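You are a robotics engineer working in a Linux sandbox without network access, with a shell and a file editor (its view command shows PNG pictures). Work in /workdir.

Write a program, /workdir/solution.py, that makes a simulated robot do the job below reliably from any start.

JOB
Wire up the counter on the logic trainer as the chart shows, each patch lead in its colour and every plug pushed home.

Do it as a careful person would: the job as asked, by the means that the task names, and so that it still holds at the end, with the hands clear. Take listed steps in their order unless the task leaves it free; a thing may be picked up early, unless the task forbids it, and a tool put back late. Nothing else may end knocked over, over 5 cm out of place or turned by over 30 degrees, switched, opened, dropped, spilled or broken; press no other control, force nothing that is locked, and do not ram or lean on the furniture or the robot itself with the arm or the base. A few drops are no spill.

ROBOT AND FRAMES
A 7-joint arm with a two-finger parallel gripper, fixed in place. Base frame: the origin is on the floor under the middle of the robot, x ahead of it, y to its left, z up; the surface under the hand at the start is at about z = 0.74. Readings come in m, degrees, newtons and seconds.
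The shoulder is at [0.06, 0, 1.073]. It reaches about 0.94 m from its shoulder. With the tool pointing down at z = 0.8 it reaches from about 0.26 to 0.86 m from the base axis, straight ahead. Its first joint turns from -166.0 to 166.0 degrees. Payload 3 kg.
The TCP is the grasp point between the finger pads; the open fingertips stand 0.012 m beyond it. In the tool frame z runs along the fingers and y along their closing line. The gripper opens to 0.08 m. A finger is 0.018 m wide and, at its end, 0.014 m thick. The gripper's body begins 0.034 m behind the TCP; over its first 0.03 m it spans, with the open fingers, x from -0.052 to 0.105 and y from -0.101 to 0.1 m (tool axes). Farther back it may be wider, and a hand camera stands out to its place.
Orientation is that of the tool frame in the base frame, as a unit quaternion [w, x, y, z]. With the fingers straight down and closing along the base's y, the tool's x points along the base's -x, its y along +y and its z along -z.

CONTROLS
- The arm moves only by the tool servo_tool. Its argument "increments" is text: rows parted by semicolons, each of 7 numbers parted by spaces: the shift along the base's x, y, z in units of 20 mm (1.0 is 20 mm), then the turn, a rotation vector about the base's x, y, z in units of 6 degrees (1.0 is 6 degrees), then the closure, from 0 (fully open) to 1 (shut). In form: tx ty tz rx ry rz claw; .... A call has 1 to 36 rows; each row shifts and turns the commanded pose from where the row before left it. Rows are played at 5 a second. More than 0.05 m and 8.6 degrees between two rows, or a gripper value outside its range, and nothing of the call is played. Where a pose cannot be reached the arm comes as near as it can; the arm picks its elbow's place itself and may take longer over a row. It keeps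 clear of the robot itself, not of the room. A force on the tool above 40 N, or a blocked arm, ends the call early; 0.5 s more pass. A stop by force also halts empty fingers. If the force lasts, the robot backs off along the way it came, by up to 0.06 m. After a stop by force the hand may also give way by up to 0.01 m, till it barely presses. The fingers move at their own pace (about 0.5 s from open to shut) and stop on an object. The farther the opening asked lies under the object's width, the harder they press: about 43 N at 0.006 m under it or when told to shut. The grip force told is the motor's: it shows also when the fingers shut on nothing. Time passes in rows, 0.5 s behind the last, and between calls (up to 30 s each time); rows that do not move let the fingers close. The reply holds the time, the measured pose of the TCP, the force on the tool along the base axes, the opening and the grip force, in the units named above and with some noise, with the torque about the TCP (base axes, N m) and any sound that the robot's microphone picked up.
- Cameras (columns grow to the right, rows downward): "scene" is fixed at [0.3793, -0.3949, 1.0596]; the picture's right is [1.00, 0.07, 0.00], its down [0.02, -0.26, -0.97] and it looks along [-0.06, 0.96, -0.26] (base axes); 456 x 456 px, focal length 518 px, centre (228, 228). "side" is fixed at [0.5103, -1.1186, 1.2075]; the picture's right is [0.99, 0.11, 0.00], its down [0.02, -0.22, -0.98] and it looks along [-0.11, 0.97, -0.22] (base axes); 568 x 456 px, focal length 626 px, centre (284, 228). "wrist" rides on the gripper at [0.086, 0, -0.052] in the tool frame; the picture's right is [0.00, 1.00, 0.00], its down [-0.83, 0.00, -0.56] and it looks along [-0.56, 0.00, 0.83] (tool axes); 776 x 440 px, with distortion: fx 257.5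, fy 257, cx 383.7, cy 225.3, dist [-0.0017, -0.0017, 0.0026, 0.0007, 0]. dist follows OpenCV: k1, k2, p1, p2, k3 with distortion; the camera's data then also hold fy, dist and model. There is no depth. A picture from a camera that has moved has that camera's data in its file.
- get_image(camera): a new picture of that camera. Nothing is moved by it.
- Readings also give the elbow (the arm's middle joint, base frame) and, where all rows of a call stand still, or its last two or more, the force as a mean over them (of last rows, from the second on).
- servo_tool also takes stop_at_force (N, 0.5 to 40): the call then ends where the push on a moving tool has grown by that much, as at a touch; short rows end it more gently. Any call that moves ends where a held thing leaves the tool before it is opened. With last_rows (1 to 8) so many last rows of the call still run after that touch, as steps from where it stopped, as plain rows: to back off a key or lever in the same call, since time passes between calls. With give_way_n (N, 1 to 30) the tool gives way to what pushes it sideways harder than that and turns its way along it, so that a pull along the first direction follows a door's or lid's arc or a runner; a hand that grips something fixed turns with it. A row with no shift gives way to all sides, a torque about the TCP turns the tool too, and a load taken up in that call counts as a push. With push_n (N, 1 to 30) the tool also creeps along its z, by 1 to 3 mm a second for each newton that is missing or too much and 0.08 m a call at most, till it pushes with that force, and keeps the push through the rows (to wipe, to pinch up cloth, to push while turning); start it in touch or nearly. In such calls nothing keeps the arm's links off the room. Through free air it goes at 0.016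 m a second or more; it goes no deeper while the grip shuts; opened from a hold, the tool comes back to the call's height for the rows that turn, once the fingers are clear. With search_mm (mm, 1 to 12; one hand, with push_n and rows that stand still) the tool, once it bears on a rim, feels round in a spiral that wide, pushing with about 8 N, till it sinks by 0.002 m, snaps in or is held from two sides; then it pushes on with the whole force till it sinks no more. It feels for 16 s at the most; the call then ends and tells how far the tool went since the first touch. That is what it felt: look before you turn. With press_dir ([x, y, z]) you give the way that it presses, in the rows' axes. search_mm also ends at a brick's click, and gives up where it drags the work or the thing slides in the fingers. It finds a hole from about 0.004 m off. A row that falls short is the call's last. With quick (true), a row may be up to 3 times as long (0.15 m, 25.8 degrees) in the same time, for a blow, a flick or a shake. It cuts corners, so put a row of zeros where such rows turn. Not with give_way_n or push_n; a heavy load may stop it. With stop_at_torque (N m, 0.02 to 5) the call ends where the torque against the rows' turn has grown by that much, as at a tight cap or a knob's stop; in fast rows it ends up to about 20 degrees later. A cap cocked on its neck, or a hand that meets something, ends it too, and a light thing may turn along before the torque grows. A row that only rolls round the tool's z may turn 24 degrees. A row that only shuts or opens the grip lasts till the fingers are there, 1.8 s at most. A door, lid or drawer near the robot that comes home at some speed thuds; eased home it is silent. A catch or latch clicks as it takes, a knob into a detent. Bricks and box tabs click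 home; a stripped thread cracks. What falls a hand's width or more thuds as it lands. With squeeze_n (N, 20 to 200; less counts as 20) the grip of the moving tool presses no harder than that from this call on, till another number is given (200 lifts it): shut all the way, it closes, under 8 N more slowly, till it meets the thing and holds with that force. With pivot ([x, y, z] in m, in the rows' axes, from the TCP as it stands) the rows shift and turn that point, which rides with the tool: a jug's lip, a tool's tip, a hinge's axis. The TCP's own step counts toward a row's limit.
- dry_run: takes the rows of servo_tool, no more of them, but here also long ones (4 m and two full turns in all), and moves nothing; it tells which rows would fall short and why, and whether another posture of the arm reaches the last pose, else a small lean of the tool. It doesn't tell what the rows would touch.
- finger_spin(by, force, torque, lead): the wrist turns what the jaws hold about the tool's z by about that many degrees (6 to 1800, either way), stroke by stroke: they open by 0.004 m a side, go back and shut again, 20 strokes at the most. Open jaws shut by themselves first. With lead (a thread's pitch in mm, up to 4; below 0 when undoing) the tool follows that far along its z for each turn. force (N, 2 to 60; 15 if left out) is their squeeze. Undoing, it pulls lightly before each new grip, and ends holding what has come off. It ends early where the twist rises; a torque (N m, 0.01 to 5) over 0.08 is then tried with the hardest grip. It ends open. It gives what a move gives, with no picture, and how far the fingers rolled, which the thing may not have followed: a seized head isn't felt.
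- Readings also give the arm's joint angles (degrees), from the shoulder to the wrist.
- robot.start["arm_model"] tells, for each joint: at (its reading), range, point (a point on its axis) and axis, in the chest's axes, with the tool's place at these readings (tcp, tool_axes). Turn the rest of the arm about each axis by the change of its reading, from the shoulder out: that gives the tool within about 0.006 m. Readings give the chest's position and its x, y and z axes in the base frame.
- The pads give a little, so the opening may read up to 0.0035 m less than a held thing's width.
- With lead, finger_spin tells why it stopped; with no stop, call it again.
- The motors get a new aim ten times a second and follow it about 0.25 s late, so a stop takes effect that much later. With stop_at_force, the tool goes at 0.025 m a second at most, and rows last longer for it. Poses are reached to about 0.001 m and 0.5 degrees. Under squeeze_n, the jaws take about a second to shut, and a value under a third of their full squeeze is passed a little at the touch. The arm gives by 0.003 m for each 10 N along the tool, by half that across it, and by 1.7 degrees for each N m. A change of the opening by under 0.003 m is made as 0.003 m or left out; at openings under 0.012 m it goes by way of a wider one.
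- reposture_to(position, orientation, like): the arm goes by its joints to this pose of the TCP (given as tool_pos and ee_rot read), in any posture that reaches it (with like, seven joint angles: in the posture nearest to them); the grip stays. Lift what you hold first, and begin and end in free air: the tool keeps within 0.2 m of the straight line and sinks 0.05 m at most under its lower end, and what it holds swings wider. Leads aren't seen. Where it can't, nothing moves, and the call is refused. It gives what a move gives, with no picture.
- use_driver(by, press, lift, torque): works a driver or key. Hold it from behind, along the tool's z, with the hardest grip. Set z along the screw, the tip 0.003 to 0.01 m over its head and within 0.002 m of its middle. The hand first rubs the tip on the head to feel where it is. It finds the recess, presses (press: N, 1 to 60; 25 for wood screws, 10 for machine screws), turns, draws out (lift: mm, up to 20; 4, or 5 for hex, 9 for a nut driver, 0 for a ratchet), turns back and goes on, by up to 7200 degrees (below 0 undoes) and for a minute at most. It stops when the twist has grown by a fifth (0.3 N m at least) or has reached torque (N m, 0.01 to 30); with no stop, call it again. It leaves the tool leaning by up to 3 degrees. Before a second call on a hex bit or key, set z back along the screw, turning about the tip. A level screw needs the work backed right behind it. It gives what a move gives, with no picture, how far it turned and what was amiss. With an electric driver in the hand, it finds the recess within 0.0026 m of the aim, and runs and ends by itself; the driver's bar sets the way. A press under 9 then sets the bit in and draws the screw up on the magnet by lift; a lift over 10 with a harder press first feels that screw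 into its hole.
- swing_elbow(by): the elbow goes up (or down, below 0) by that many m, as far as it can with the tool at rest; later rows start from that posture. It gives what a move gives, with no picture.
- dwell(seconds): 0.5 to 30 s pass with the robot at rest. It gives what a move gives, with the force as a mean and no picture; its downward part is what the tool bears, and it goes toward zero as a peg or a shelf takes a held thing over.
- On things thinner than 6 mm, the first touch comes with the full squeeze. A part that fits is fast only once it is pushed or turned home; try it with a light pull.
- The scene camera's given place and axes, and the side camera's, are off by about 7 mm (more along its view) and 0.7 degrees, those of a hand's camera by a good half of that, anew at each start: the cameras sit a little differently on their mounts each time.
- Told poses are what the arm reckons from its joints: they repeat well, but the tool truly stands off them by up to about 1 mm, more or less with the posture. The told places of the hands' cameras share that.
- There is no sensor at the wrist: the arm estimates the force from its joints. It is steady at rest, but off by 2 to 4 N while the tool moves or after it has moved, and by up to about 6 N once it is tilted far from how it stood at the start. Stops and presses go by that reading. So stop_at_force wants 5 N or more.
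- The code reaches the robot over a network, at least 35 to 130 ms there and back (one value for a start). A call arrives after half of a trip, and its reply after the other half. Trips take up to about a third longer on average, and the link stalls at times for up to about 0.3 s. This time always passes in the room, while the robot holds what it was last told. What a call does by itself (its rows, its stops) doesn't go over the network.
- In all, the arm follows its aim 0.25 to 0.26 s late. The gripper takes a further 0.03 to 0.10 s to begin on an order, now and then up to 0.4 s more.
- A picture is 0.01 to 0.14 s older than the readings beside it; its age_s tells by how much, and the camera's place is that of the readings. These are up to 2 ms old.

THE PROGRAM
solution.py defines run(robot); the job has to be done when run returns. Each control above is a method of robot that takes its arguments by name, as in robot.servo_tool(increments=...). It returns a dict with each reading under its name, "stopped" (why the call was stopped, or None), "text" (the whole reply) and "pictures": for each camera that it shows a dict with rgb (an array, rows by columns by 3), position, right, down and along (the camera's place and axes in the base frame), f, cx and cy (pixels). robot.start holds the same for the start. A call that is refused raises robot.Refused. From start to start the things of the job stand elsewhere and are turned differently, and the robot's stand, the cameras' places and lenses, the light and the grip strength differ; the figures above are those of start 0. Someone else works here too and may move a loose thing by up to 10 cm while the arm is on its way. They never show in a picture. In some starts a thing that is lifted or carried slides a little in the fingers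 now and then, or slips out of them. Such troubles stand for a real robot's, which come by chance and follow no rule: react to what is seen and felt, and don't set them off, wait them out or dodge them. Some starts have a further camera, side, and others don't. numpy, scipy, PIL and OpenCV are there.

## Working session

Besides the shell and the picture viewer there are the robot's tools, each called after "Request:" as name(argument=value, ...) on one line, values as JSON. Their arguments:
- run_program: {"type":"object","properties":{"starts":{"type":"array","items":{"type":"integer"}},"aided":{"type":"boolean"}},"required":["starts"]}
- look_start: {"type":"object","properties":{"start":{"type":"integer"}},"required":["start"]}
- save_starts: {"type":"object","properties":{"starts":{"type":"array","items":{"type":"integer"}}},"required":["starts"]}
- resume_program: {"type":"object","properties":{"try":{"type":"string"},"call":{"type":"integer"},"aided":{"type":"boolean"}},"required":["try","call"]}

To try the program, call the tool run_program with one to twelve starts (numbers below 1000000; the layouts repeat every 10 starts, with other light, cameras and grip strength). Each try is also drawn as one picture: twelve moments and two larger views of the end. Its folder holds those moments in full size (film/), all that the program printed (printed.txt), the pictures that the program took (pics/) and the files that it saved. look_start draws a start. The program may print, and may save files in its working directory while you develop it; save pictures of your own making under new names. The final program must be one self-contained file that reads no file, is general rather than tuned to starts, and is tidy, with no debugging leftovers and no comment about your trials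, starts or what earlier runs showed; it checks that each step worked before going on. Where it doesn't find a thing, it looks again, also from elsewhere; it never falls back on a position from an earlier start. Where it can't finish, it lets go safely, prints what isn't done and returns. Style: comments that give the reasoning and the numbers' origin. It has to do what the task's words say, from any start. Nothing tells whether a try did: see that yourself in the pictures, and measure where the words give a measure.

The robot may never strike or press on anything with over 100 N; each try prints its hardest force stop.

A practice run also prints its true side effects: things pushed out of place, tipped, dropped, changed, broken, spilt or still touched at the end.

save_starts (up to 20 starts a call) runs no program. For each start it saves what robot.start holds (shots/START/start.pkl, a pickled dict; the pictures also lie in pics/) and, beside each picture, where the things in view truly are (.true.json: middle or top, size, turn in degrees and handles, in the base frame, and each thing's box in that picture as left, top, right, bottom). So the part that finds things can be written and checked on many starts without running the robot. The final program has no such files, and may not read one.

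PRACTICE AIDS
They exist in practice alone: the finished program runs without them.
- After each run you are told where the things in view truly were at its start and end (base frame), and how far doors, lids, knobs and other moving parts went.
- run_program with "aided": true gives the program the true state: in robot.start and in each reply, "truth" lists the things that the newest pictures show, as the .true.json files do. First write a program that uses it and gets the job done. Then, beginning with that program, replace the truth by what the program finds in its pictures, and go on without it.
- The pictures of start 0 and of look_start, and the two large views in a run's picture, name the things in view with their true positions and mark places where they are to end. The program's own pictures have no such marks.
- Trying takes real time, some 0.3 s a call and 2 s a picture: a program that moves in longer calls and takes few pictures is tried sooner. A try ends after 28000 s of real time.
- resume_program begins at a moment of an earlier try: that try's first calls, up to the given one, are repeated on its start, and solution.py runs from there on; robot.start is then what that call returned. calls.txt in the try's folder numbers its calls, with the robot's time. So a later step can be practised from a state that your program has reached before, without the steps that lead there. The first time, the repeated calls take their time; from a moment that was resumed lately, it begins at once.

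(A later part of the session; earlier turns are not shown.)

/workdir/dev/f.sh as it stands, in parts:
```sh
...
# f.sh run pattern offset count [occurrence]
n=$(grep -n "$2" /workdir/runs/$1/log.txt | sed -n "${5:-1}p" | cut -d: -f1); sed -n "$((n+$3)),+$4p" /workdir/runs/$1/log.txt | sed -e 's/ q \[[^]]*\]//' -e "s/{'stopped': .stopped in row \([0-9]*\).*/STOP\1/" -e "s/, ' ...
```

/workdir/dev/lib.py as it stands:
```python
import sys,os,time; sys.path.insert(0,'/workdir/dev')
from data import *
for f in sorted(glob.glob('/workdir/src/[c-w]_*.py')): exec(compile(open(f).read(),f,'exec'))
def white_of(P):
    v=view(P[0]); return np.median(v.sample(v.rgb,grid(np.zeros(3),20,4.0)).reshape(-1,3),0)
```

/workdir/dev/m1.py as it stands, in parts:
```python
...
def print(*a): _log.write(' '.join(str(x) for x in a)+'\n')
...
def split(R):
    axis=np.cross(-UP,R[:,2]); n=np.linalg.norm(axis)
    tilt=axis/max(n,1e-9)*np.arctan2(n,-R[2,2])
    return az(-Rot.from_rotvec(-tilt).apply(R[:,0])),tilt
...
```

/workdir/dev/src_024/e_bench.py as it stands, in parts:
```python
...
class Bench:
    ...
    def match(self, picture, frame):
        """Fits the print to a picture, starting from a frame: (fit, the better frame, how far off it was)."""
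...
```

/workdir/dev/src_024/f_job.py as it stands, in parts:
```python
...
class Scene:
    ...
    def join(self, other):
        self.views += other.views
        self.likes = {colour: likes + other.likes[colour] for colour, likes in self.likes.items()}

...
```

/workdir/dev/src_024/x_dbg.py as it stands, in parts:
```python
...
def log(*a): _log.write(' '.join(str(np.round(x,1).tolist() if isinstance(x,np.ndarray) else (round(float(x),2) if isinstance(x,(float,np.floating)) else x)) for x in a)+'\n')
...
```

Request:
run_program(starts=[63,64,65,66,67,68,69,70,71,72], aided=true)

```text
start 63: the program ran to its end; ended at 1488 s after 706 calls; force stops 0; side effects: lt box was pushed out of place; picture: runs/024_start63/film.png
truly, at the start (base frame, m): white patch lead middle [0.648, 0.438, 0.742]; white patch plug middle [0.555, 0.436, 0.746], turned -78.0 degrees; white patch plug middle [0.563, 0.4, 0.746], turned -78.0 degrees; black patch lead middle [0.226, 0.78, 0.742]; black patch plug middle [0.153, 0.754, 0.746], turned -54.0 degrees; black patch plug middle [0.174, 0.725, 0.746], turned -54.0 degrees; red patch lead middle [0.136, 0.749, 0.742]; red patch plug middle [0.099, 0.699, 0.746], turned -69.0 degrees; red patch plug middle [0.112, 0.666, 0.746], turned -69.0 degrees; yellow patch lead middle [0.509, 0.418, 0.742]; yellow patch plug middle [0.437, 0.374, 0.746], turned -63.0 degrees; yellow patch plug middle [0.453, 0.342, 0.746], turned -63.0 degrees; green patch lead middle [0.02, 0.586, 0.742]; green patch plug middle [0.105, 0.549, 0.746], turned 78.0 degrees; green patch plug middle [0.113, 0.584, 0.746], turned 78.0 degrees; blue patch lead middle [0.257, 0.386, 0.742]
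truly, at the end (base frame, m): white patch lead middle [0.648, 0.438, 0.742]; white patch plug middle [0.555, 0.436, 0.746], turned -78.0 degrees; white patch plug middle [0.563, 0.4, 0.746], turned -78.0 degrees; black patch lead middle [0.16, 0.446, 0.743]; black patch plug middle [0.278, 0.438, 0.746], turned 90.0 degrees; black patch plug middle [0.122, 0.556, 0.746], turned -154.0 degrees; red patch lead middle [0.113, 0.758, 0.814]; red patch plug middle [0.163, 0.744, 0.795], turned 27.0 degrees; red patch plug middle [0.115, 0.753, 0.746], turned -21.0 degrees; yellow patch lead middle [0.509, 0.418, 0.742]; yellow patch plug middle [0.437, 0.374, 0.746], turned -63.0 degrees; yellow patch plug middle [0.453, 0.342, 0.746], turned -63.0 degrees; green patch lead middle [0.199, 0.803, 0.813]; green patch plug middle [0.228, 0.756, 0.788], turned 48.0 degrees; green patch plug middle [0.246, 0.836, 0.786], turned -155.0 degrees; blue patch lead middle [0.213, 0.796, 0.832]
blue lead: no loose plug is found
blue lead: no loose plug is found
red lead: the plug is not as it seemed
red lead: the plug lies too near to something
red lead: the plug lies too near to something
red lead: the plug lies too near to something
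red lead: no loose plug is found
red lead: no loose plug is found
red lead: the lead is not found
Not done: the red lead from Q1 to 1.
Not done: the yellow lead from Q2 to 2.
Not done: the white lead from CLK to SLOW.
Not done: the black lead from CLEAR to OUT.

start 64: the program ran to its end; ended at 2269 s after 1422 calls; force stops 2, the hardest at 40 N; side effects: lt black a on the floor; lt black b on the floor; picture: runs/024_start64/film.png
truly, at the start (base frame, m): white patch lead middle [0.509, 0.002, 0.742]; white patch plug middle [0.429, 0.048, 0.746], turned -109.0 degrees; white patch plug middle [0.417, 0.015, 0.746], turned -109.0 degrees; black patch lead middle [0.635, 0.498, 0.742]; black patch plug middle [0.544, 0.516, 0.746], turned -90.0 degrees; black patch plug middle [0.544, 0.48, 0.746], turned -90.0 degrees; red patch lead middle [0.495, 0.57, 0.742]; red patch plug middle [0.404, 0.588, 0.746], turned -90.0 degrees; red patch plug middle [0.404, 0.552, 0.746], turned -90.0 degrees; yellow patch lead middle [0.684, 0.105, 0.742]; yellow patch plug middle [0.59, 0.121, 0.746], turned -72.0 degrees; yellow patch plug middle [0.601, 0.087, 0.746], turned -72.0 degrees; green patch lead middle [0.439, 0.458, 0.742]; green patch plug middle [0.395, 0.376, 0.746], turned -17.0 degrees; green patch plug middle [0.429, 0.365, 0.746], turned -17.0 degrees; blue patch lead middle [0.418, 0.088, 0.742]
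truly, at the end (base frame, m): white patch lead middle [0.613, 0.406, 0.803]; white patch plug middle [0.617, 0.364, 0.785], turned -5.0 degrees; white patch plug middle [0.611, 0.418, 0.785], turned 38.0 degrees; black patch lead middle [0.168, 0.585, 0.004]; black patch plug middle [0.292, 0.655, 0.006], turned -69.0 degrees; red patch lead middle [0.609, 0.226, 0.817]; red patch plug middle [0.539, 0.177, 0.785], turned -68.0 degrees; red patch plug middle [0.623, 0.321, 0.785], turned -3.0 degrees; yellow patch lead middle [0.605, 0.246, 0.832]; yellow patch plug middle [0.536, 0.205, 0.785], turned -67.0 degrees; yellow patch plug middle [0.59, 0.317, 0.785], turned 2.0 degrees; green patch lead middle [0.582, 0.265, 0.81]; green patch plug middle [0.557, 0.313, 0.785], turned -133.0 degrees; green patch plug middle [0.532, 0.234, 0.785], turned 41.0 degrees; blue patch lead middle [0.535, 0.319, 0.804]; blue patch plug middle [0.523, 0.309, 0.785], turned 106.0 degrees
white lead: the plug lies too near to something
white lead: the plug lies too near to something
black lead: no loose plug is found
black lead: no loose plug is found
black lead: the lead is not found
black lead: no loose plug is found
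black lead: no loose plug is found
black lead: the lead is not found
black lead: no loose plug is found
black lead: no loose plug is found
black lead: the lead is not found
black lead: no loose plug is found
black lead: no loose plug is found
black lead: the lead is not found
black lead: no loose plug is found
black lead: no loose plug is found
black lead: the lead is not found
black lead: no loose plug is found
black lead: no loose plug is found
black lead: the lead is not found
black lead: no loose plug is found
black lead: no loose plug is found
black lead: the lead is not found
black lead: no loose plug is found
black lead: no loose plug is found
black lead: the lead is not found
black lead: no loose plug is found
black lead: no loose plug is found
black lead: the lead is not found
black lead: no loose plug is found
black lead: no loose plug is found
black lead: the lead is not found
black lead: no loose plug is found
black lead: no loose plug is found
black lead: the lead is not found
black lead: no loose plug is found
black lead: no loose plug is found
black lead: the lead is not found
black lead: no loose plug is found
black lead: no loose plug is found
black lead: the lead is not found
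black lead: no loose plug is found
black lead: no loose plug is found
black lead: the lead is not found
Not done: the black lead from CLEAR to OUT.

start 65: the program ran to its end; ended at 8635 s after 4240 calls; force stops 1, the hardest at 40 N; side effects: lt blue a on the floor; lt blue b on the floor; lt box was pushed out of place; picture: runs/024_start65/film.png
truly, at the start (base frame, m): white patch lead middle [0.397, 0.318, 0.742]; white patch plug middle [0.304, 0.319, 0.746], turned -80.0 degrees; white patch plug middle [0.31, 0.284, 0.746], turned -80.0 degrees; black patch lead middle [0.175, 0.787, 0.749]; black patch plug middle [0.097, 0.771, 0.746], turned -34.0 degrees; black patch plug middle [0.127, 0.75, 0.746], turned -34.0 degrees; red patch lead middle [0.098, 0.724, 0.743]; red patch plug middle [0.019, 0.675, 0.746], turned -46.0 degrees; red patch plug middle [0.044, 0.648, 0.746], turned -46.0 degrees; yellow patch lead middle [0.493, 0.492, 0.742]; yellow patch plug middle [0.4, 0.498, 0.746], turned -83.0 degrees; yellow patch plug middle [0.404, 0.463, 0.746], turned -83.0 degrees; green patch lead middle [0.061, 0.611, 0.742]; green patch plug middle [0.071, 0.519, 0.746], turned 17.0 degrees; green patch plug middle [0.105, 0.53, 0.746], turned 17.0 degrees; blue patch lead middle [0.28, 0.319, 0.742]
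truly, at the end (base frame, m): white patch lead middle [0.155, 0.684, 0.771]; white patch plug middle [0.08, 0.762, 0.749], turned -134.0 degrees; white patch plug middle [0.12, 0.637, 0.785], turned -39.0 degrees; black patch lead middle [0.15, 0.832, 0.749]; black patch plug middle [0.072, 0.822, 0.746], turned -40.0 degrees; black patch plug middle [0.121, 0.884, 0.746], turned -118.0 degrees; red patch lead middle [0.193, 0.735, 0.763]; red patch plug middle [0.234, 0.759, 0.746], turned 150.0 degrees; red patch plug middle [0.212, 0.794, 0.747], turned 36.0 degrees; yellow patch lead middle [0.493, 0.492, 0.742]; yellow patch plug middle [0.4, 0.498, 0.746], turned -83.0 degrees; yellow patch plug middle [0.404, 0.463, 0.746], turned -83.0 degrees; green patch lead middle [0.043, 0.604, 0.803]; green patch plug middle [0.007, 0.529, 0.785], turned 9.0 degrees; green patch plug middle [0.049, 0.6, 0.785], turned 1.0 degrees; blue patch lead middle [-0.023, 0.489, 0.007]
ead: the plug lies too near to something
red lead: no free stretch of its cord is seen
yellow lead: no loose plug is found
yellow lead: no loose plug is found
yellow lead: the lead is not found
yellow lead: no loose plug is found
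yellow lead: no loose plug is found
yellow lead: the lead is not found
yellow lead: no loose plug is found
yellow lead: no loose plug is found
yellow lead: the lead is not found
yellow lead: no loose plug is found
yellow lead: no loose plug is found
yellow lead: the lead is not found
yellow lead: no loose plug is found
yellow lead: no loose plug is found
yellow lead: the lead is not found
yellow lead: no loose plug is found
yellow lead: no loose plug is found
yellow lead: the lead is not found
yellow lead: no loose plug is found
yellow lead: no loose plug is found
yellow lead: the lead is not found
white lead: no loose plug is found
white lead: no loose plug is found
white lead: the cord is not between the fingers
white lead: no loose plug is found
white lead: no loose plug is found
white lead: the cord is not between the fingers
white lead: no loose plug is found
white lead: no loose plug is found
white lead: something lies under the fingers
white lead: no loose plug is found
white lead: no loose plug is found
white lead: the plug lies too near to something
white lead: the plug lies too near to something
black lead: something lies under the fingers
black lead: something lies under the fingers
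black lead: something lies under the fingers
black lead: something lies under the fingers
black lead: something lies under the fingers
black lead: something lies under the fingers
black lead: something lies under the fingers
black lead: something lies under the fingers
black lead: something lies under the fingers
black lead: something lies under the fingers
black lead: something lies under the fingers
black lead: something lies under the fingers
black lead: something lies under the fingers
black lead: something lies under the fingers
black lead: something lies under the fingers
black lead: something lies under the fingers
black lead: something lies under the fingers
black lead: something lies under the fingers
black lead: something lies under the fingers
black lead: something lies under the fingers
black lead: something lies under the fingers
Not done: the blue lead from 8 to Q8.
Not done: the red lead from Q1 to 1.
Not done: the yellow lead from Q2 to 2.
Not done: the white lead from CLK to SLOW.
Not done: the black lead from CLEAR to OUT.

start 66: the program ran to its end; ended at 1951 s after 990 calls; force stops 0; side effects: none; picture: runs/024_start66/film.png
truly, at the start (base frame, m): white patch lead middle [0.645, 0.312, 0.742]; white patch plug middle [0.555, 0.29, 0.746], turned -65.0 degrees; white patch plug middle [0.57, 0.257, 0.746], turned -65.0 degrees; black patch lead middle [0.317, 0.753, 0.744]; black patch plug middle [0.245, 0.694, 0.746], turned -40.0 degrees; black patch plug middle [0.273, 0.671, 0.746], turned -40.0 degrees; red patch lead middle [0.246, 0.73, 0.742]; red patch plug middle [0.155, 0.709, 0.746], turned -66.0 degrees; red patch plug middle [0.169, 0.676, 0.746], turned -66.0 degrees; yellow patch lead middle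 [0.599, 0.437, 0.742]; yellow patch plug middle [0.514, 0.398, 0.746], turned -54.0 degrees; yellow patch plug middle [0.535, 0.369, 0.746], turned -54.0 degrees; green patch lead middle [0.145, 0.581, 0.742]; green patch plug middle [0.212, 0.517, 0.746], turned 57.0 degrees; green patch plug middle [0.231, 0.547, 0.746], turned 57.0 degrees; blue patch lead middle [0.31, 0.356, 0.742]
truly, at the end (base frame, m): white patch lead middle [0.423, 0.662, 0.849]; white patch plug middle [0.376, 0.664, 0.785], turned -102.0 degrees; white patch plug middle [0.41, 0.622, 0.785], turned 88.0 degrees; black patch lead middle [0.34, 0.622, 0.857]; black patch plug middle [0.298, 0.601, 0.785], turned -100.0 degrees; black patch plug middle [0.36, 0.582, 0.785], turned 17.0 degrees; red patch lead middle [0.445, 0.505, 0.833]; red patch plug middle [0.443, 0.421, 0.785], turned -31.0 degrees; red patch plug middle [0.437, 0.587, 0.785], turned 73.0 degrees; yellow patch lead middle [0.46, 0.51, 0.837]; yellow patch plug middle [0.424, 0.444, 0.785], turned -34.0 degrees; yellow patch plug middle [0.412, 0.567, 0.785], turned 29.0 degrees; green patch lead middle [0.433, 0.517, 0.809]; green patch plug middle [0.386, 0.546, 0.785], turned -98.0 degrees; green patch plug middle [0.406, 0.466, 0.785], turned 67.0 degrees; blue patch lead middle [0.361, 0.538, 0.802]
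blue lead: no loose plug is found
blue lead: no loose plug is found
blue lead: the plug is not as it seemed
blue lead: the plug is not as it seemed
blue lead: the plug lies too near to something
blue lead: the plug lies too near to something
blue plug for 8: the hand met something at the wall
blue lead: the plug lies too near to something
blue lead: the plug lies too near to something

start 67: the program ran to its end; ended at 1455 s after 789 calls; force stops 1, the hardest at 40 N; side effects: none; picture: runs/024_start67/film.png
truly, at the start (base frame, m): white patch lead middle [0.537, 0.262, 0.742]; white patch plug middle [0.445, 0.253, 0.746], turned -73.0 degrees; white patch plug middle [0.455, 0.219, 0.746], turned -73.0 degrees; black patch lead middle [0.124, 0.663, 0.742]; black patch plug middle [0.085, 0.578, 0.746], turned -14.0 degrees; black patch plug middle [0.12, 0.57, 0.746], turned -14.0 degrees; red patch lead middle [0.207, 0.811, 0.742]; red patch plug middle [0.117, 0.786, 0.746], turned -64.0 degrees; red patch plug middle [0.133, 0.754, 0.746], turned -64.0 degrees; yellow patch lead middle [0.461, 0.337, 0.742]; yellow patch plug middle [0.377, 0.298, 0.746], turned -54.0 degrees; yellow patch plug middle [0.398, 0.269, 0.746], turned -54.0 degrees; green patch lead middle [0.08, 0.495, 0.742]; green patch plug middle [0.161, 0.449, 0.746], turned 71.0 degrees; green patch plug middle [0.172, 0.483, 0.746], turned 71.0 degrees; blue patch lead middle [0.344, 0.306, 0.742]
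truly, at the end (base frame, m): white patch lead middle [0.317, 0.623, 0.865]; white patch plug middle [0.278, 0.622, 0.785], turned -97.0 degrees; white patch plug middle [0.318, 0.586, 0.785], turned 34.0 degrees; black patch lead middle [0.251, 0.588, 0.838]; black patch plug middle [0.211, 0.548, 0.785], turned -72.0 degrees; black patch plug middle [0.275, 0.538, 0.785], turned 6.0 degrees; red patch lead middle [0.4, 0.479, 0.845]; red patch plug middle [0.382, 0.393, 0.785], turned -21.0 degrees; red patch plug middle [0.351, 0.556, 0.785], turned 82.0 degrees; yellow patch lead middle [0.381, 0.485, 0.848]; yellow patch plug middle [0.361, 0.412, 0.785], turned -27.0 degrees; yellow patch plug middle [0.329, 0.532, 0.785], turned 59.0 degrees; green patch lead middle [0.358, 0.492, 0.809]; green patch plug middle [0.306, 0.507, 0.785], turned -68.0 degrees; green patch plug middle [0.339, 0.432, 0.785], turned 56.0 degrees; blue patch lead middle [0.266, 0.465, 0.788]
blue lead: the plug is not as it seemed
blue lead: no loose plug is found
blue lead: the plug lies too near to something
blue lead: the plug lies too near to something

start 68: the program ran to its end; ended at 1099 s after 593 calls; force stops 2, the hardest at 40 N; side effects: none; picture: runs/024_start68/film.png
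truly, at the start (base frame, m): white patch lead middle [0.477, 0.359, 0.743]; white patch plug middle [0.405, 0.3, 0.746], turned -39.0 degrees; white patch plug middle [0.434, 0.277, 0.746], turned -39.0 degrees; black patch lead middle [0.199, 0.757, 0.742]; black patch plug middle [0.129, 0.706, 0.746], turned -36.0 degrees; black patch plug middle [0.158, 0.685, 0.746], turned -36.0 degrees; red patch lead middle [0.112, 0.702, 0.742]; red patch plug middle [0.065, 0.635, 0.746], turned -45.0 degrees; red patch plug middle [0.09, 0.61, 0.746], turned -45.0 degrees; yellow patch lead middle [0.497, 0.496, 0.742]; yellow patch plug middle [0.436, 0.424, 0.746], turned -21.0 degrees; yellow patch plug middle [0.469, 0.411, 0.746], turned -21.0 degrees; green patch lead middle [0.025, 0.541, 0.742]; green patch plug middle [0.112, 0.507, 0.746], turned 80.0 degrees; green patch plug middle [0.118, 0.543, 0.746], turned 80.0 degrees; blue patch lead middle [0.366, 0.324, 0.742]
truly, at the end (base frame, m): white patch lead middle [0.284, 0.64, 0.86]; white patch plug middle [0.245, 0.669, 0.785], turned -104.0 degrees; white patch plug middle [0.281, 0.629, 0.785], turned 51.0 degrees; black patch lead middle [0.222, 0.619, 0.854]; black patch plug middle [0.171, 0.601, 0.785], turned -78.0 degrees; black patch plug middle [0.234, 0.586, 0.785], turned 0.0 degrees; red patch lead middle [0.351, 0.512, 0.825]; red patch plug middle [0.327, 0.431, 0.785], turned 108.0 degrees; red patch plug middle [0.311, 0.596, 0.785], turned 34.0 degrees; yellow patch lead middle [0.338, 0.523, 0.835]; yellow patch plug middle [0.307, 0.452, 0.785], turned -32.0 degrees; yellow patch plug middle [0.287, 0.574, 0.785], turned 53.0 degrees; green patch lead middle [0.308, 0.527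, 0.81]; green patch plug middle [0.262, 0.552, 0.785], turned -100.0 degrees; green patch plug middle [0.288, 0.474, 0.785], turned 76.0 degrees; blue patch lead middle [0.289, 0.543, 0.825]

start 69: the program ran to its end; ended at 1262 s after 640 calls; force stops 1, the hardest at 40 N; side effects: none; picture: runs/024_start69/film.png
truly, at the start (base frame, m): white patch lead middle [0.623, 0.265, 0.742]; white patch plug middle [0.53, 0.259, 0.746], turned -75.0 degrees; white patch plug middle [0.54, 0.224, 0.746], turned -75.0 degrees; black patch lead middle [0.271, 0.713, 0.742]; black patch plug middle [0.203, 0.649, 0.746], turned -36.0 degrees; black patch plug middle [0.232, 0.628, 0.746], turned -36.0 degrees; red patch lead middle [0.15, 0.656, 0.742]; red patch plug middle [0.059, 0.634, 0.746], turned -65.0 degrees; red patch plug middle [0.075, 0.601, 0.746], turned -65.0 degrees; yellow patch lead middle [0.573, 0.425, 0.742]; yellow patch plug middle [0.506, 0.371, 0.746], turned -31.0 degrees; yellow patch plug middle [0.537, 0.353, 0.746], turned -31.0 degrees; green patch lead middle [0.136, 0.491, 0.742]; green patch plug middle [0.213, 0.44, 0.746], turned 68.0 degrees; green patch plug middle [0.227, 0.473, 0.746], turned 68.0 degrees; blue patch lead middle [0.358, 0.301, 0.742]
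truly, at the end (base frame, m): white patch lead middle [0.377, 0.623, 0.865]; white patch plug middle [0.339, 0.628, 0.785], turned -105.0 degrees; white patch plug middle [0.374, 0.587, 0.785], turned 33.0 degrees; black patch lead middle [0.275, 0.588, 0.806]; black patch plug middle [0.324, 0.546, 0.785], turned 1.0 degrees; black patch plug middle [0.262, 0.564, 0.785], turned -13.0 degrees; red patch lead middle [0.406, 0.479, 0.816]; red patch plug middle [0.41, 0.387, 0.785], turned 15.0 degrees; red patch plug middle [0.402, 0.553, 0.785], turned 117.0 degrees; yellow patch lead middle [0.359, 0.494, 0.82]; yellow patch plug middle [0.392, 0.409, 0.785], turned -9.0 degrees; yellow patch plug middle [0.377, 0.532, 0.785], turned 33.0 degrees; green patch lead middle [0.398, 0.481, 0.809]; green patch plug middle [0.351, 0.511, 0.785], turned -84.0 degrees; green patch plug middle [0.373, 0.431, 0.785], turned 54.0 degrees; blue patch lead middle [0.38, 0.491, 0.822]
red lead: the plug lies too near to something
red lead: the plug lies too near to something

start 70: the program ran to its end; ended at 1371 s after 732 calls; force stops 0; side effects: none; picture: runs/024_start70/film.png
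truly, at the start (base frame, m): white patch lead middle [0.444, 0.257, 0.742]; white patch plug middle [0.381, 0.189, 0.746], turned -32.0 degrees; white patch plug middle [0.411, 0.17, 0.746], turned -32.0 degrees; black patch lead middle [0.271, 0.685, 0.742]; black patch plug middle [0.204, 0.625, 0.746], turned -28.0 degrees; black patch plug middle [0.236, 0.608, 0.746], turned -28.0 degrees; red patch lead middle [0.179, 0.688, 0.742]; red patch plug middle [0.089, 0.666, 0.746], turned -65.0 degrees; red patch plug middle [0.104, 0.633, 0.746], turned -65.0 degrees; yellow patch lead middle [0.562, 0.406, 0.742]; yellow patch plug middle [0.486, 0.353, 0.746], turned -45.0 degrees; yellow patch plug middle [0.512, 0.328, 0.746], turned -45.0 degrees; green patch lead middle [0.083, 0.481, 0.742]; green patch plug middle [0.16, 0.429, 0.746], turned 67.0 degrees; green patch plug middle [0.174, 0.462, 0.746], turned 67.0 degrees; blue patch lead middle [0.331, 0.258, 0.742]
truly, at the end (base frame, m): white patch lead middle [0.348, 0.541, 0.856]; white patch plug middle [0.312, 0.58, 0.785], turned -102.0 degrees; white patch plug middle [0.35, 0.542, 0.785], turned 43.0 degrees; black patch lead middle [0.289, 0.53, 0.853]; black patch plug middle [0.241, 0.51, 0.785], turned -75.0 degrees; black patch plug middle [0.304, 0.497, 0.785], turned 2.0 degrees; red patch lead middle [0.43, 0.43, 0.828]; red patch plug middle [0.403, 0.345, 0.785], turned -28.0 degrees; red patch plug middle [0.381, 0.51, 0.785], turned 38.0 degrees; yellow patch lead middle [0.412, 0.436, 0.835]; yellow patch plug middle [0.383, 0.366, 0.785], turned -29.0 degrees; yellow patch plug middle [0.357, 0.487, 0.785], turned 48.0 degrees; green patch lead middle [0.385, 0.443, 0.809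]; green patch plug middle [0.334, 0.464, 0.785], turned -81.0 degrees; green patch plug middle [0.363, 0.387, 0.785], turned 57.0 degrees; blue patch lead middle [0.311, 0.398, 0.791]
blue lead: no loose plug is found
blue lead: no loose plug is found
blue lead: something lies under the fingers

start 71: the program ran to its end; ended at 1304 s after 701 calls; force stops 2, the hardest at 40 N; side effects: none; picture: runs/024_start71/film.png
truly, at the start (base frame, m): white patch lead middle [0.509, 0.35, 0.742]; white patch plug middle [0.418, 0.332, 0.746], turned -68.0 degrees; white patch plug middle [0.431, 0.298, 0.746], turned -68.0 degrees; black patch lead middle [0.266, 0.75, 0.742]; black patch plug middle [0.174, 0.748, 0.746], turned -77.0 degrees; black patch plug middle [0.181, 0.713, 0.746], turned -78.0 degrees; red patch lead middle [0.163, 0.77, 0.742]; red patch plug middle [0.071, 0.759, 0.746], turned -74.0 degrees; red patch plug middle [0.081, 0.724, 0.746], turned -74.0 degrees; yellow patch lead middle [0.557, 0.477, 0.742]; yellow patch plug middle [0.47, 0.445, 0.746], turned -59.0 degrees; yellow patch plug middle [0.488, 0.415, 0.746], turned -59.0 degrees; green patch lead middle [0.09, 0.648, 0.742]; green patch plug middle [0.133, 0.566, 0.746], turned 39.0 degrees; green patch plug middle [0.161, 0.589, 0.746], turned 39.0 degrees; blue patch lead middle [0.321, 0.392, 0.742]
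truly, at the end (base frame, m): white patch lead middle [0.317, 0.714, 0.86]; white patch plug middle [0.274, 0.713, 0.785], turned -100.0 degrees; white patch plug middle [0.313, 0.675, 0.785], turned 53.0 degrees; black patch lead middle [0.242, 0.668, 0.809]; black patch plug middle [0.204, 0.641, 0.785], turned -74.0 degrees; black patch plug middle [0.268, 0.629, 0.785], turned 73.0 degrees; red patch lead middle [0.396, 0.566, 0.828]; red patch plug middle [0.37, 0.48, 0.785], turned -20.0 degrees; red patch plug middle [0.345, 0.644, 0.785], turned -78.0 degrees; yellow patch lead middle [0.377, 0.571, 0.834]; yellow patch plug middle [0.349, 0.5, 0.785], turned -29.0 degrees; yellow patch plug middle [0.321, 0.62, 0.785], turned 56.0 degrees; green patch lead middle [0.349, 0.574, 0.809]; green patch plug middle [0.298, 0.597, 0.785], turned -74.0 degrees; green patch plug middle [0.328, 0.52, 0.785], turned 58.0 degrees; blue patch lead middle [0.324, 0.588, 0.827]
red lead: the plug lies too near to something
red lead: the plug lies too near to something

start 72: the program ran to its end; ended at 1276 s after 669 calls; force stops 1, the hardest at 40 N; side effects: none; picture: runs/024_start72/film.png
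truly, at the start (base frame, m): white patch lead middle [0.595, 0.304, 0.742]; white patch plug middle [0.528, 0.239, 0.746], turned -35.0 degrees; white patch plug middle [0.558, 0.219, 0.746], turned -35.0 degrees; black patch lead middle [0.258, 0.619, 0.743]; black patch plug middle [0.166, 0.605, 0.746], turned -70.0 degrees; black patch plug middle [0.178, 0.571, 0.746], turned -70.0 degrees; red patch lead middle [0.163, 0.761, 0.742]; red patch plug middle [0.091, 0.702, 0.746], turned -39.0 degrees; red patch plug middle [0.119, 0.679, 0.746], turned -39.0 degrees; yellow patch lead middle [0.623, 0.454, 0.742]; yellow patch plug middle [0.571, 0.413, 0.746], turned -48.0 degrees; yellow patch plug middle [0.596, 0.387, 0.746], turned -48.0 degrees; green patch lead middle [0.157, 0.456, 0.742]; green patch plug middle [0.223, 0.39, 0.746], turned 56.0 degrees; green patch plug middle [0.243, 0.42, 0.746], turned 56.0 degrees; blue patch lead middle [0.414, 0.306, 0.742]
truly, at the end (base frame, m): white patch lead middle [0.309, 0.551, 0.81]; white patch plug middle [0.311, 0.601, 0.785], turned 146.0 degrees; white patch plug middle [0.35, 0.563, 0.785], turned 33.0 degrees; black patch lead middle [0.283, 0.564, 0.845]; black patch plug middle [0.241, 0.53, 0.785], turned -74.0 degrees; black patch plug middle [0.305, 0.517, 0.785], turned 25.0 degrees; red patch lead middle [0.424, 0.455, 0.849]; red patch plug middle [0.406, 0.367, 0.785], turned -24.0 degrees; red patch plug middle [0.381, 0.532, 0.785], turned 46.0 degrees; yellow patch lead middle [0.378, 0.468, 0.844]; yellow patch plug middle [0.385, 0.388, 0.785], turned 107.0 degrees; yellow patch plug middle [0.358, 0.509, 0.785], turned 44.0 degrees; green patch lead middle [0.385, 0.462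, 0.81]; green patch plug middle [0.335, 0.485, 0.785], turned -91.0 degrees; green patch plug middle [0.364, 0.408, 0.785], turned 64.0 degrees; blue patch lead middle [0.361, 0.476, 0.83]
white lead: the plug is not as it seemed
white lead: the plug is not as it seemed
```

```bash
cd /workdir; for s in 63 65 66 67 70; do echo "--- $s"; grep '## frame' runs/024_start$s/log.txt | sed 's/mount.*edges//'; awk '/## ===== blue 8 0/{f=1} /## ===== black aside/{f=0} f' runs/024_start$s/log.txt | grep -E '^## (=====|grasp|TROUBLE|up |laid|put|pinch|hooked|caught|unplug|pulled|trainer|lost)|plugs blue|reach|thud' | cut -c1-170 | head -14; done; cd dev; python3 t34.py green blue | grep -E '==|^(6[3-9]|7[0-2])'
```

```text
--- 63
## frame [310.9, 576.6, 772.3] -42.91  [[128.0, 150.0, 289.0], [291.0, 591.0, 446.0], [222.0, 233.0, 78.0]]
## ===== blue 8 0
   plugs blue [(0.96, [-1, -165, -29], 161, 0), (0.93, [10, -131, -29], 161, 0)]
   plugs blue [(1.0, [0, -167, -28], 162, 2), (0.99, [11, -132, -28], 161, 2), (0.5, [8, -132, -21], 167, 32)]
## grasp [8.7, -169.4, -20.5] 1.77 162.0 0.0 24 -10 crowd 0
## laid c [-192.0, 5.0, 173.2] tilt 72 | [([-167, -141, -23], -178, 18)]
## up not seen
## ===== blue Q8 1
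   plugs blue [(0.42, [47, -249, -24], -105, -22), (0.33, [-5, -97, 5], 54, 3), (0.33, [-13, -109, -5], -130, 71)]
   plugs blue []
## TROUBLE blue no loose plug is found
   plugs blue []
   plugs blue []
## TROUBLE blue no loose plug is found
## unplug pull 8 30 [31.8, -53.4, 28.8]
--- 65
## frame [244.2, 608.1, 774.7] -44.8  [[124.0, 132.0, 278.0], [272.0, 572.0, 422.0], [252.0, 252.0, 102.0]]
## ===== blue 8 0
   plugs blue [(0.97, [259, 2, -28], -126, -1), (0.96, [230, 23, -28], -125, -1)]
   plugs blue [(1.0, [230, 23, -28], -125, 1), (1.0, [260, 2, -28], -125, 2), (0.37, [227, 18, -11], -104, 70)]
## grasp [265.0, 9.7, -20.3] 1.09 -125.0 0.0 24 -10 crowd 0
## laid c [-169.9, -20.2, 169.9] tilt 59 | [([-144, -114, -21], -176, 31)]
## up c [-158.8, -38.9, 179.0] tilt 90 | [([-121, -99, -29], -41, 0)]
## ===== blue Q8 1
   plugs blue [(0.92, [-121, -99, -27], 140, -6), (0.36, [27, -60, 17], -129, 28), (0.31, [-57, -140, -28], -142, 9)]
## TROUBLE blue the plug lies too near to something
   plugs blue [(0.92, [-121, -100, -25], 141, -11), (0.36, [25, -63, 18], -128, 28), (0.34, [-31, -125, -22], 38, -18)]
## TROUBLE blue the plug lies too near to something
## unplug pull 8 30 [30.6, -54.6, 29.3]
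## pulled [-0.0, 0.2, 16.9] [0.4, -1.4, -0.3] pop
## laid c [-99.7, 18.0, 177.7] tilt 82 | [([-75, -152, -28], 28, 8)]
--- 66
## frame [411.4, 548.0, 773.6] -51.24  [[103.0, 148.0, 274.0], [284.0, 582.0, 417.0], [244.0, 212.0, 79.0]]
## ===== blue 8 0
   plugs blue [(0.98, [-6, -185, -29], 160, -1), (0.97, [7, -152, -29], 159, -1), (0.42, [112, -229, -29], -19, 0)]
   plugs blue [(1.0, [-6, -185, -28], 160, 2), (0.99, [6, -151, -27], 160, 1)]
## grasp [3.2, -188.5, -20.4] 1.62 160.0 0.0 24 -10 crowd 0
## laid not seen
## up not seen
## ===== blue Q8 1
   plugs blue [(0.47, [36, -49, 16], -120, -39), (0.31, [48, -210, -19], -42, 28)]
   plugs blue []
## TROUBLE blue no loose plug is found
   plugs blue []
   plugs blue []
## TROUBLE blue no loose plug is found
## unplug pull 8 30 [31.6, -55.3, 28.2]
--- 67
## frame [331.4, 513.4, 773.2] -41.93  [[128.0, 113.0, 270.0], [300.0, 600.0, 457.0], [238.0, 254.0, 96.0]]
## ===== blue 8 0
   plugs blue [(0.98, [68, -157, -29], -163, 2), (0.95, [57, -124, -28], -164, 1), (0.5, [56, -131, -15], 161, 51)]
   plugs blue [(1.01, [68, -158, -27], -162, 1), (1.0, [57, -123, -27], -163, 0), (0.31, [111, -151, -28], 172, -5)]
## grasp [76.7, -155.0, -20.1] 4.36 -142.0 0.0 25 -10 crowd 0
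## laid not seen
## up not seen
## ===== blue Q8 1
   plugs blue [(0.54, [24, -64, 24], -124, 69), (0.39, [46, -251, -24], -76, 15)]
   plugs blue [(0.33, [27, -64, 18], -118, 10)]
## TROUBLE blue the plug is not as it seemed
   plugs blue [(0.36, [14, -191, -17], -41, 32), (0.35, [-8, -169, -22], 141, 19)]
   plugs blue [(0.3, [45, -232, -20], -57, 28)]
## TROUBLE blue no loose plug is found
## unplug pull 8 30 [31.5, -55.4, 29.0]
--- 70
## frame [359.6, 468.2, 774.8] -45.23  [[135.0, 114.0, 274.0], [301.0, 601.0, 451.0], [235.0, 235.0, 85.0]]
## ===== blue 8 0
   plugs blue [(0.96, [37, -163, -29], 166, 0), (0.92, [46, -129, -29], 166, 0)]
   plugs blue [(1.0, [37, -164, -27], 167, 1), (1.0, [46, -129, -27], 166, 0), (0.47, [43, -128, -19], 170, 37)]
## grasp [46.6, -165.8, -20.1] 3.02 167.0 0.0 24 -10 crowd 0
## laid c [-189.7, 7.5, 175.3] tilt 72 | [([-165, -143, -26], -178, 18)]
## up not seen
## ===== blue Q8 1
   plugs blue [(0.36, [54, -251, -21], -128, -33), (0.32, [54, -249, -23], -75, 24)]
   plugs blue []
## TROUBLE blue no loose plug is found
   plugs blue []
   plugs blue []
## TROUBLE blue no loose plug is found
## unplug pull 8 30 [30.7, -55.3, 27.4]
== green
63 L 36 ([-72, -172], -112, 0.92) 
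64 L 36 ([-83, -171], -114, 0.92) 
65 L 36 ([16, -257], -90, 0.55) ['as it seemed', 'as it seemed']
66 L 36 ([-78, -177], -111, 0.88) 
67 L 36 ([-75, -160], -119, 0.9) 
68 L 36 ([-77, -180], -110, 0.87) 
69 L 36 ([-78, -160], -120, 0.89) 
70 L 36 ([-79, -169], -116, 0.85) 
71 L 35 ([-77, -159], -120, 0.88) 
72 L 36 ([-77, -172], -114, 0.91) 
== blue
63 L 37 ([47, -249], -105, 0.42) ['plug is found', 'plug is found']
64 L 36 ([-116, -158], -136, 0.99) 
65 L 37 ([-121, -99], 140, 0.92) ['near to something', 'near to something']
66 L 36 ([36, -49], -120, 0.47) ['plug is found', 'plug is found']
67 L 37 ([24, -64], -124, 0.54) ['as it seemed', 'plug is found']
68 L 35 ([-96, -162], -112, 0.98) 
69 L 36 ([-98, -169], -107, 0.99) 
70 L 36 ([54, -251], -128, 0.36) ['plug is found', 'plug is found']
71 L 36 ([-91, -183], -97, 0.97) 
72 L 36 ([-103, -175], -105, 0.97) 
```

```bash
cd /workdir; for r in 024_start70 024_start68 024_start63; do echo "--- $r"; awk '/## ===== blue 8 0/{f=1} /## ===== blue Q8/{f=0} f' runs/$r/log.txt | grep -v track | sed -n '8,60p' | sed -e "s/{'stopped': .stopped in row \([0-9]*\).*/STOP\1/" -e "s/, 'press_dir': \[0, 0, -1\]//" -e 's/ [0-9]*s / /' -e 's/ serv [0-9.]*//' -e 's/F \[[^]]*\]//' | cut -c1-150 | head -30; done
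```

```text
--- 024_start70
   plugs blue [(1.0, [37, -164, -27], 167, 1), (1.0, [46, -129, -27], 166, 0), (0.47, [43, -128, -19], 170, 37)]
## grasp [46.6, -165.8, -20.1] 3.02 167.0 0.0 24 -10 crowd 0
## table not seen
  125 [46.4, -165.6, -8.1] 167 0  w 24.3 q [57, 18, -1, 156, 1, 6, 114]  
  126 [46.3, -165.9, -19.3] 167 0  w 24.3 q [60, 21, -2, 156, 7, 4, 109] {'stop_at_force': 8} 
  127 [46.1, -165.9, -19.2] 167 0  w 10.7 q [60, 21, -2, 156, 7, 4, 109] {'squeeze_n': 20} 
  128 [47.4, -166.4, 70.3] -174 0  w 10.7 q [64, 1, -8, 159, 0, 19, 95]  
  129 [46.8, -165.6, 384.4] -174 0  w 10.7 q [63, -32, -5, 137, -3, 75, 98]  
  130 [-128.5, -133.5, 384.8] 0 0  w 10.7 q [102, -16, -23, 122, -7, 73, -53]  
## hang not seen
  132 [24.6, -135.2, 149.5] 0 0  w 10.7 q [93, -9, -36, 152, -9, 36, -70]  
## laid c [-189.7, 7.5, 175.3] tilt 72 | [([-165, -143, -26], -178, 18)]
  134 [100.1, -132.4, 70.6] 90 0  w 10.7 q [94, 7, -43, 154, 12, 22, -185]  
   seen 0.8 prior 89.15 beta 87.15 c [9.8, 0.7, 7.9] lane [100.0, -85.0, 0.0]
## before c [-50.4, -259.8, 96.2] tilt 72 | [([-159, -181, -26], -166, 18)]
  136 [100.0, -119.1, 6.3] 90 21  w 10.7 q [84, 28, -34, 135, 24, 46, -195]  
  137 [99.6, -87.5, 30.0] 90 0  w 11.0 q [85, 21, -32, 144, 31, 22, -199]  
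  138 [99.7, -87.4, 30.0] 90 0  w 11.0 q [85, 21, -32, 144, 31, 22, -199] {'squeeze_n': 200} 
  139 [100.1, -95.9, 15.6] 90 0  w 11.0 q [76, 21, -23, 145, 28, 18, -198]  
  140 [100.2, -85.3, 15.4] 90 0  w 11.0 q [75, 22, -23, 143, 27, 19, -197] {'stop_at_force': 8} STOP23
  141 [99.5, -105.1, 76.0] 90 0  w 11.0 q [79, 8, -29, 150, 10, 23, -184]  
   flat True [-5.5, 0.1, 20.8] side 90
## upright c [-144.2, 2.5, 209.0] tilt 3 | [([102, -248, -134], -67, 87)]
   swing 0.1
  143 [36.2, -52.6, 59.6] 30 0  w 11.0 q [83, 19, -26, 138, 18, 27, -123]  
## hover c [-55.9, 200.1, 125.7] tilt 34 | [([90, -253, -67], -75, 56)]
  145 [29.3, -55.4, 61.9] 30 0  w 11.0 q [85, 18, -27, 138, 19, 27, -123]  
  146 [29.3, -54.7, 44.6] 30 0  w 11.0 q [83, 21, -25, 137, 21, 25, -125] {'stop_at_force': 7} STOP13
  147 [29.2, -55.2, 51.9] 30 0  w 11.0 q [84, 20, -26, 137, 20, 26, -123]  
   touch [-5.0, 0.1, 20.1] side 30 ring [0.1, 0.0, 0.0]
--- 024_start68
   plugs blue [(1.0, [132, -113, -27], -160, 2), (1.0, [144, -146, -27], -159, 3), (0.33, [174, -136, -28], -161, -6)]
## grasp [152.6, -143.0, -19.1] 1.48 -159.0 0.0 24 -10 crowd 0
## table not seen
  124 [152.7, -142.7, -6.2] -159 0  w 24.0 q [71, 21, -10, 150, 20, 10, 68]  
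  125 [152.9, -142.9, -19.7] -159 0  w 24.0 q [69, 23, -8, 150, 22, 8, 67] {'stop_at_force': 8} 
  126 [152.8, -142.9, -19.5] -159 0  w 10.7 q [69, 23, -8, 150, 22, 8, 67] {'squeeze_n': 20} 
  127 [152.6, -143.7, 70.0] -159 0  w 10.7 q [79, 6, -21, 154, 6, 21, 80]  
  128 [152.8, -143.9, 384.9] -159 0  w 10.7 q [78, -28, -18, 133, -8, 74, 91]  
  129 [-129.2, -133.4, 384.3] 0 0  w 10.7 q [109, 0, -23, 106, 0, 74, -46]  
## hang not seen
  131 [25.6, -135.0, 149.9] 0 0  w 10.7 q [97, 0, -25, 143, 0, 37, -61]  
## laid not seen
  133 [99.0, -133.1, 69.8] 90 0  w 10.7 q [86, 9, -20, 149, 8, 23, -166]  
   seen 0.82 prior 86.86 beta 90.86 c [10.1, 0.7, 7.7] lane [100.0, -85.0, 0.0]
## before not seen
  135 [100.1, -120.3, 6.9] 90 23  w 10.7 q [78, 27, -16, 129, 20, 48, -177]  
  136 [99.3, -87.2, 30.6] 90 0  w 11.0 q [81, 21, -17, 140, 17, 21, -173]  
  137 [99.9, -87.1, 30.4] 90 0  w 10.7 q [81, 21, -17, 140, 17, 21, -173] {'squeeze_n': 200} 
  138 [99.6, -95.8, 15.6] 90 0  w 10.7 q [82, 23, -17, 140, 20, 19, -175]  
  139 [100.8, -85.0, 15.3] 90 0  w 10.7 q [81, 24, -17, 139, 20, 20, -175] {'stop_at_force': 8} STOP30
  140 [101.1, -105.2, 76.1] 90 0  w 10.7 q [85, 11, -22, 144, 10, 25, -168]  
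   flat True [-5.7, 0.3, 21.3] side 90
## upright not seen
   swing -2.41
  142 [37.4, -52.3, 59.2] 30 0  w 10.7 q [92, 24, -24, 129, 19, 30, -109]  
## hover not seen
  144 [30.6, -56.7, 62.3] 30 0  w 10.7 q [93, 23, -24, 130, 18, 30, -108]  
  145 [30.6, -56.3, 45.4] 30 0  w 10.7 q [91, 25, -22, 129, 19, 29, -108] {'stop_at_force': 7} STOP14
  146 [30.6, -56.5, 53.2] 30 0  w 10.7 q [91, 24, -22, 129, 19, 29, -109]  
   touch [-5.2, 0.4, 20.9] side 30 ring [0.1, 0.1, 0.0]
--- 024_start63
   plugs blue [(1.0, [0, -167, -28], 162, 2), (0.99, [11, -132, -28], 161, 2), (0.5, [8, -132, -21], 167, 32)]
## grasp [8.7, -169.4, -20.5] 1.77 162.0 0.0 24 -10 crowd 0
## table not seen
  158 [7.4, -169.0, -7.6] 163 0  w 23.8 q [102, 28, -24, 139, 38, 18, 105]  
  159 [8.8, -169.7, -21.0] 163 0  w 23.8 q [101, 31, -22, 138, 40, 18, 104] {'stop_at_force': 8} STOP3
  160 [8.8, -169.7, -21.0] 163 0  w 11.0 q [101, 31, -22, 138, 40, 18, 104] {'squeeze_n': 20} 
  161 [9.0, -169.9, 70.1] -160 0  w 11.0 q [104, 14, -29, 143, 16, 25, 84]  
  162 [8.4, -169.3, 384.7] -160 0  w 11.0 q [106, -19, -30, 124, -10, 73, 103]  
  163 [-128.3, -135.9, 384.7] 0 0  w 11.0 q [126, 1, -43, 104, 1, 74, -54]  
## hang not seen
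  165 [24.4, -134.8, 150.1] 0 0  w 11.0 q [122, 7, -52, 138, 9, 38, -74]  
## laid c [-192.0, 5.0, 173.2] tilt 72 | [([-167, -141, -23], -178, 18)]
  167 [100.0, -133.1, 69.0] 90 0  w 11.0 q [97, 16, -34, 142, 20, 26, -181]  
   seen 0.83 prior 87.59 beta 87.59 c [10.3, 0.0, 8.7] lane [100.0, -85.0, 0.0]
## before c [-41.5, -261.2, 93.1] tilt 72 | [([-161, -174, -23], -165, 18)]
  169 [98.9, -119.0, 7.8] 90 20  w 11.0 q [88, 33, -28, 123, 25, 50, -186]  
  170 [99.0, -87.4, 31.5] 90 0  w 11.0 q [90, 27, -28, 132, 29, 27, -188]  
  171 [99.0, -87.4, 31.4] 90 0  w 10.7 q [90, 27, -28, 132, 29, 27, -188] {'squeeze_n': 200} 
  172 [100.1, -95.8, 15.7] 90 0  w 10.7 q [88, 28, -25, 133, 31, 23, -190]  
  173 [100.6, -87.3, 16.1] 90 0  w 10.7 q [89, 29, -27, 131, 32, 25, -191] {'stop_at_force': 8} STOP21
  174 [100.9, -107.8, 75.4] 90 0  w 10.7 q [96, 18, -34, 137, 20, 29, -182]  
   flat True [-3.3, -0.5, 22.3] side 90
## upright c [-140.1, -34.3, 203.1] tilt 4 | [([68, -249, -127], -101, 86)]
   swing -1.43
  176 [34.7, -52.2, 60.5] 30 0  w 10.7 q [104, 32, -38, 122, 33, 37, -124]  
## hover not seen
  178 [28.4, -56.6, 63.7] 30 0  w 10.7 q [105, 31, -38, 122, 32, 37, -123]  
  179 [28.6, -55.8, 44.9] 30 0  w 10.7 q [104, 34, -37, 121, 35, 36, -125] {'stop_at_force': 7} STOP14
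  180 [28.6, -56.3, 52.7] 30 0  w 10.7 q [104, 33, -37, 122, 34, 36, -124]  
   touch [-1.4, -0.6, 20.4] side 30 ring [-0.2, 0.0, 0.0]
```

```bash
cd /workdir/dev; cat > t43.py <<'E'
import re,glob,sys
for col,first in [a.split(':') for a in sys.argv[2:]]:
  print('==',col)
  for run in sorted(sum([glob.glob('/workdir/runs/%s_*'%a) for a in sys.argv[1].split(',')],[])):
    L=open(run+'/log.txt').read().split('\n'); on=False; out=[]
    for l in L:
        if l.startswith('## ====='):
            if on: break
            on=l.split()[2:5]==[col,first,'0']
        if on:
            if l.startswith('## grasp'): out.append('g'+' '.join(l.split(']')[1].split()[1:4]))
            m=re.match(r'## (laid|before|upright|hover|up) c .*\| (.*)',l)
            if m:
                ps=[p for p in eval(m.group(2)) if p[0][2]<-10]
                if ps and not any(o.startswith(m.group(1)+':') for o in out): p=min(ps,key=lambda p:p[0][0]); out.append(f'{m.group(1)}:{p[0][0]},{p[0][1]} a{p[1]} d{p[2]}')
            if l.startswith('   seen'): out.append('L'+l.split('lane')[1].strip()[1:12])
    print(run[-2:],' | '.join(out))
E
python3 t43.py 021,024 green:4 blue:8
```

```text
== green
55 g-28.0 0.0 24 | laid:-161,-154 a-178 d18 | L100.0, -85. | before:-151,-187 a-167 d18 | upright:-79,-231 a-155 d18 | hover:-58,-196 a-121 d18 | up:-55,-194 a-105 d18
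56 g19.0 0.0 24 | laid:-162,-156 a-177 d18 | L100.0, -85. | before:-147,-177 a-179 d17 | upright:-94,-203 a-171 d18 | hover:-78,-184 a-138 d18 | up:-76,-186 a-116 d18
57 g23.0 0.0 24 | laid:-166,-137 a177 d18 | L100.0, -85. | before:-80,-162 a163 d17 | upright:-30,-185 a-180 d18 | hover:-43,-178 a-163 d18 | up:-104,-171 a-167 d18
58 g38.0 0.0 24 | laid:-162,-140 a175 d18 | L100.0, -85. | before:-103,-154 a158 d0 | upright:-68,-158 a177 d18 | hover:-63,-152 a-171 d18 | up:-86,-146 a177 d18
59 g28.0 0.0 24 | laid:-161,-155 a-176 d18 | L100.0, -85. | before:-149,-176 a-177 d17 | upright:-109,-188 a179 d18 | hover:-62,-170 a-132 d18 | up:-63,-171 a-111 d18
60 g22.0 0.0 24 | laid:-162,-132 a173 d18 | L100.0, -85. | before:-75,-159 a161 d17 | upright:-27,-184 a180 d18 | hover:-33,-175 a-159 d18 | up:-60,-175 a-170 d18
61 g3.0 0.0 24 | laid:-162,-156 a-176 d18 | L100.0, -85. | before:-147,-177 a-177 d17 | upright:-100,-199 a-172 d18 | hover:-81,-181 a-137 d18 | up:-80,-182 a-117 d18
62 g16.0 0.0 24 | laid:-160,-154 a-176 d18 | L100.0, -85. | before:-147,-175 a-178 d17 | upright:-100,-195 a177 d13 | hover:-66,-179 a-130 d18 | up:-66,-181 a-110 d18
63 g30.0 0.0 24 | laid:-170,-145 a-175 d18 | L100.0, -85. | before:-152,-169 a-174 d17 | upright:-117,-167 a177 d18 | hover:-73,-172 a-140 d18 | up:-72,-172 a-121 d18
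64 g-25.0 0.0 24 | laid:-167,-141 a-177 d18 | L100.0, -85. | before:-150,-167 a-178 d17 | upright:-105,-189 a-177 d18 | hover:-84,-170 a-140 d18 | up:-82,-171 a-122 d18
65 g-28.0 0.0 24 | laid:-167,-145 a-177 d18 | L100.0, -85. | before:-151,-178 a-169 d18 | upright:36,-274 a-126 d80 | hover:56,-270 a-120 d39 | up:25,-271 a-102 d38
66 g19.0 0.0 24 | laid:-168,-145 a-177 d18 | L100.0, -85. | before:-149,-170 a-178 d17 | upright:-98,-196 a-175 d18 | hover:-79,-177 a-137 d18 | up:-78,-176 a-119 d18
67 g23.0 0.0 24 | laid:-170,-144 a-176 d18 | L100.0, -85. | before:-150,-169 a-179 d17 | upright:-110,-185 a-179 d18 | hover:-78,-160 a-142 d18 | up:-75,-160 a-122 d18
68 g38.0 0.0 24 | laid:-166,-144 a-176 d18 | L100.0, -85. | before:-148,-169 a-179 d17 | upright:-98,-194 a-176 d18 | hover:-80,-180 a-137 d18 | up:-77,-180 a-117 d18
69 g28.0 0.0 24 | laid:-165,-145 a-177 d18 | L100.0, -85. | before:-148,-170 a-176 d17 | upright:-112,-182 a176 d18 | hover:-80,-158 a-144 d18 | up:-77,-159 a-126 d18
70 g23.0 0.0 24 | laid:-168,-144 a-175 d18 | L100.0, -85. | before:-150,-167 a-177 d17 | upright:-114,-178 a179 d18 | hover:-81,-169 a-142 d18 | up:-80,-169 a-124 d18
71 g4.0 0.0 24 | laid:-170,-145 a-176 d18 | L100.0, -85. | before:-150,-170 a-179 d17 | upright:-111,-182 a179 d18 | hover:-80,-157 a-144 d18 | up:-78,-159 a-127 d18
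72 g17.0 0.0 24 | laid:-164,-145 a-176 d18 | L100.0, -85. | before:-149,-168 a-176 d17 | upright:-112,-179 a-180 d18 | hover:-78,-171 a-147 d18 | up:-77,-170 a-122 d18
== blue
55 g-156.0 0.0 24 | L100.0, -85.
56 g161.0 0.0 24 | laid:-121,-135 a175 d18 | L100.0, -85. | before:-141,-177 a172 d17 | upright:-84,-214 a-163 d18
57 g-142.0 0.0 25 | L100.0, -85.
58 g-159.0 0.0 24 | L100.0, -85.
59 g-174.0 0.0 24 | laid:-160,-153 a-178 d18 | L100.0, -85. | before:-147,-174 a-179 d17 | upright:-116,-192 a-177 d14 | hover:-98,-178 a-128 d18 | up:-96,-179 a-110 d18
60 g166.0 0.0 24 | L100.0, -85. | up:-99,-175 a-111 d18
61 g156.0 0.0 25 | L100.0, -85.
62 g-142.0 0.0 24 | laid:-163,-150 a-178 d18 | L100.0, -85. | before:-150,-171 a-179 d17 | upright:-104,-193 a-174 d17
63 g162.0 0.0 24 | laid:-167,-141 a-178 d18 | L100.0, -85. | before:-161,-174 a-165 d18 | upright:68,-249 a-101 d86
64 g165.0 0.0 24 | laid:-154,-130 a-179 d29 | L100.0, -85. | before:-139,-141 a150 d18 | upright:-118,-154 a158 d18 | hover:-96,-155 a161 d19 | up:-115,-157 a51 d18
65 g-125.0 0.0 24 | laid:-144,-114 a-176 d31 | L100.0, -85. | before:-149,-114 a-169 d18 | upright:-134,-113 a-177 d4 | hover:-120,-99 a-38 d0 | up:-121,-99 a-41 d0
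66 g160.0 0.0 24 | L100.0, -85.
67 g-142.0 0.0 25 | L100.0, -85.
68 g-159.0 0.0 24 | L100.0, -85.
69 g-173.0 0.0 24 | laid:-165,-142 a-177 d18 | L100.0, -85. | before:-151,-166 a-178 d17 | upright:-115,-182 a-178 d18 | hover:-97,-167 a-134 d18 | up:-98,-169 a-115 d18
70 g167.0 0.0 24 | laid:-165,-143 a-178 d18 | L100.0, -85. | before:-159,-181 a-166 d18 | upright:102,-248 a-67 d87 | hover:90,-253 a-75 d56
71 g157.0 0.0 25 | L100.0, -85. | up:-92,-182 a-105 d18
72 g-142.0 0.0 24 | L100.0, -85.
```

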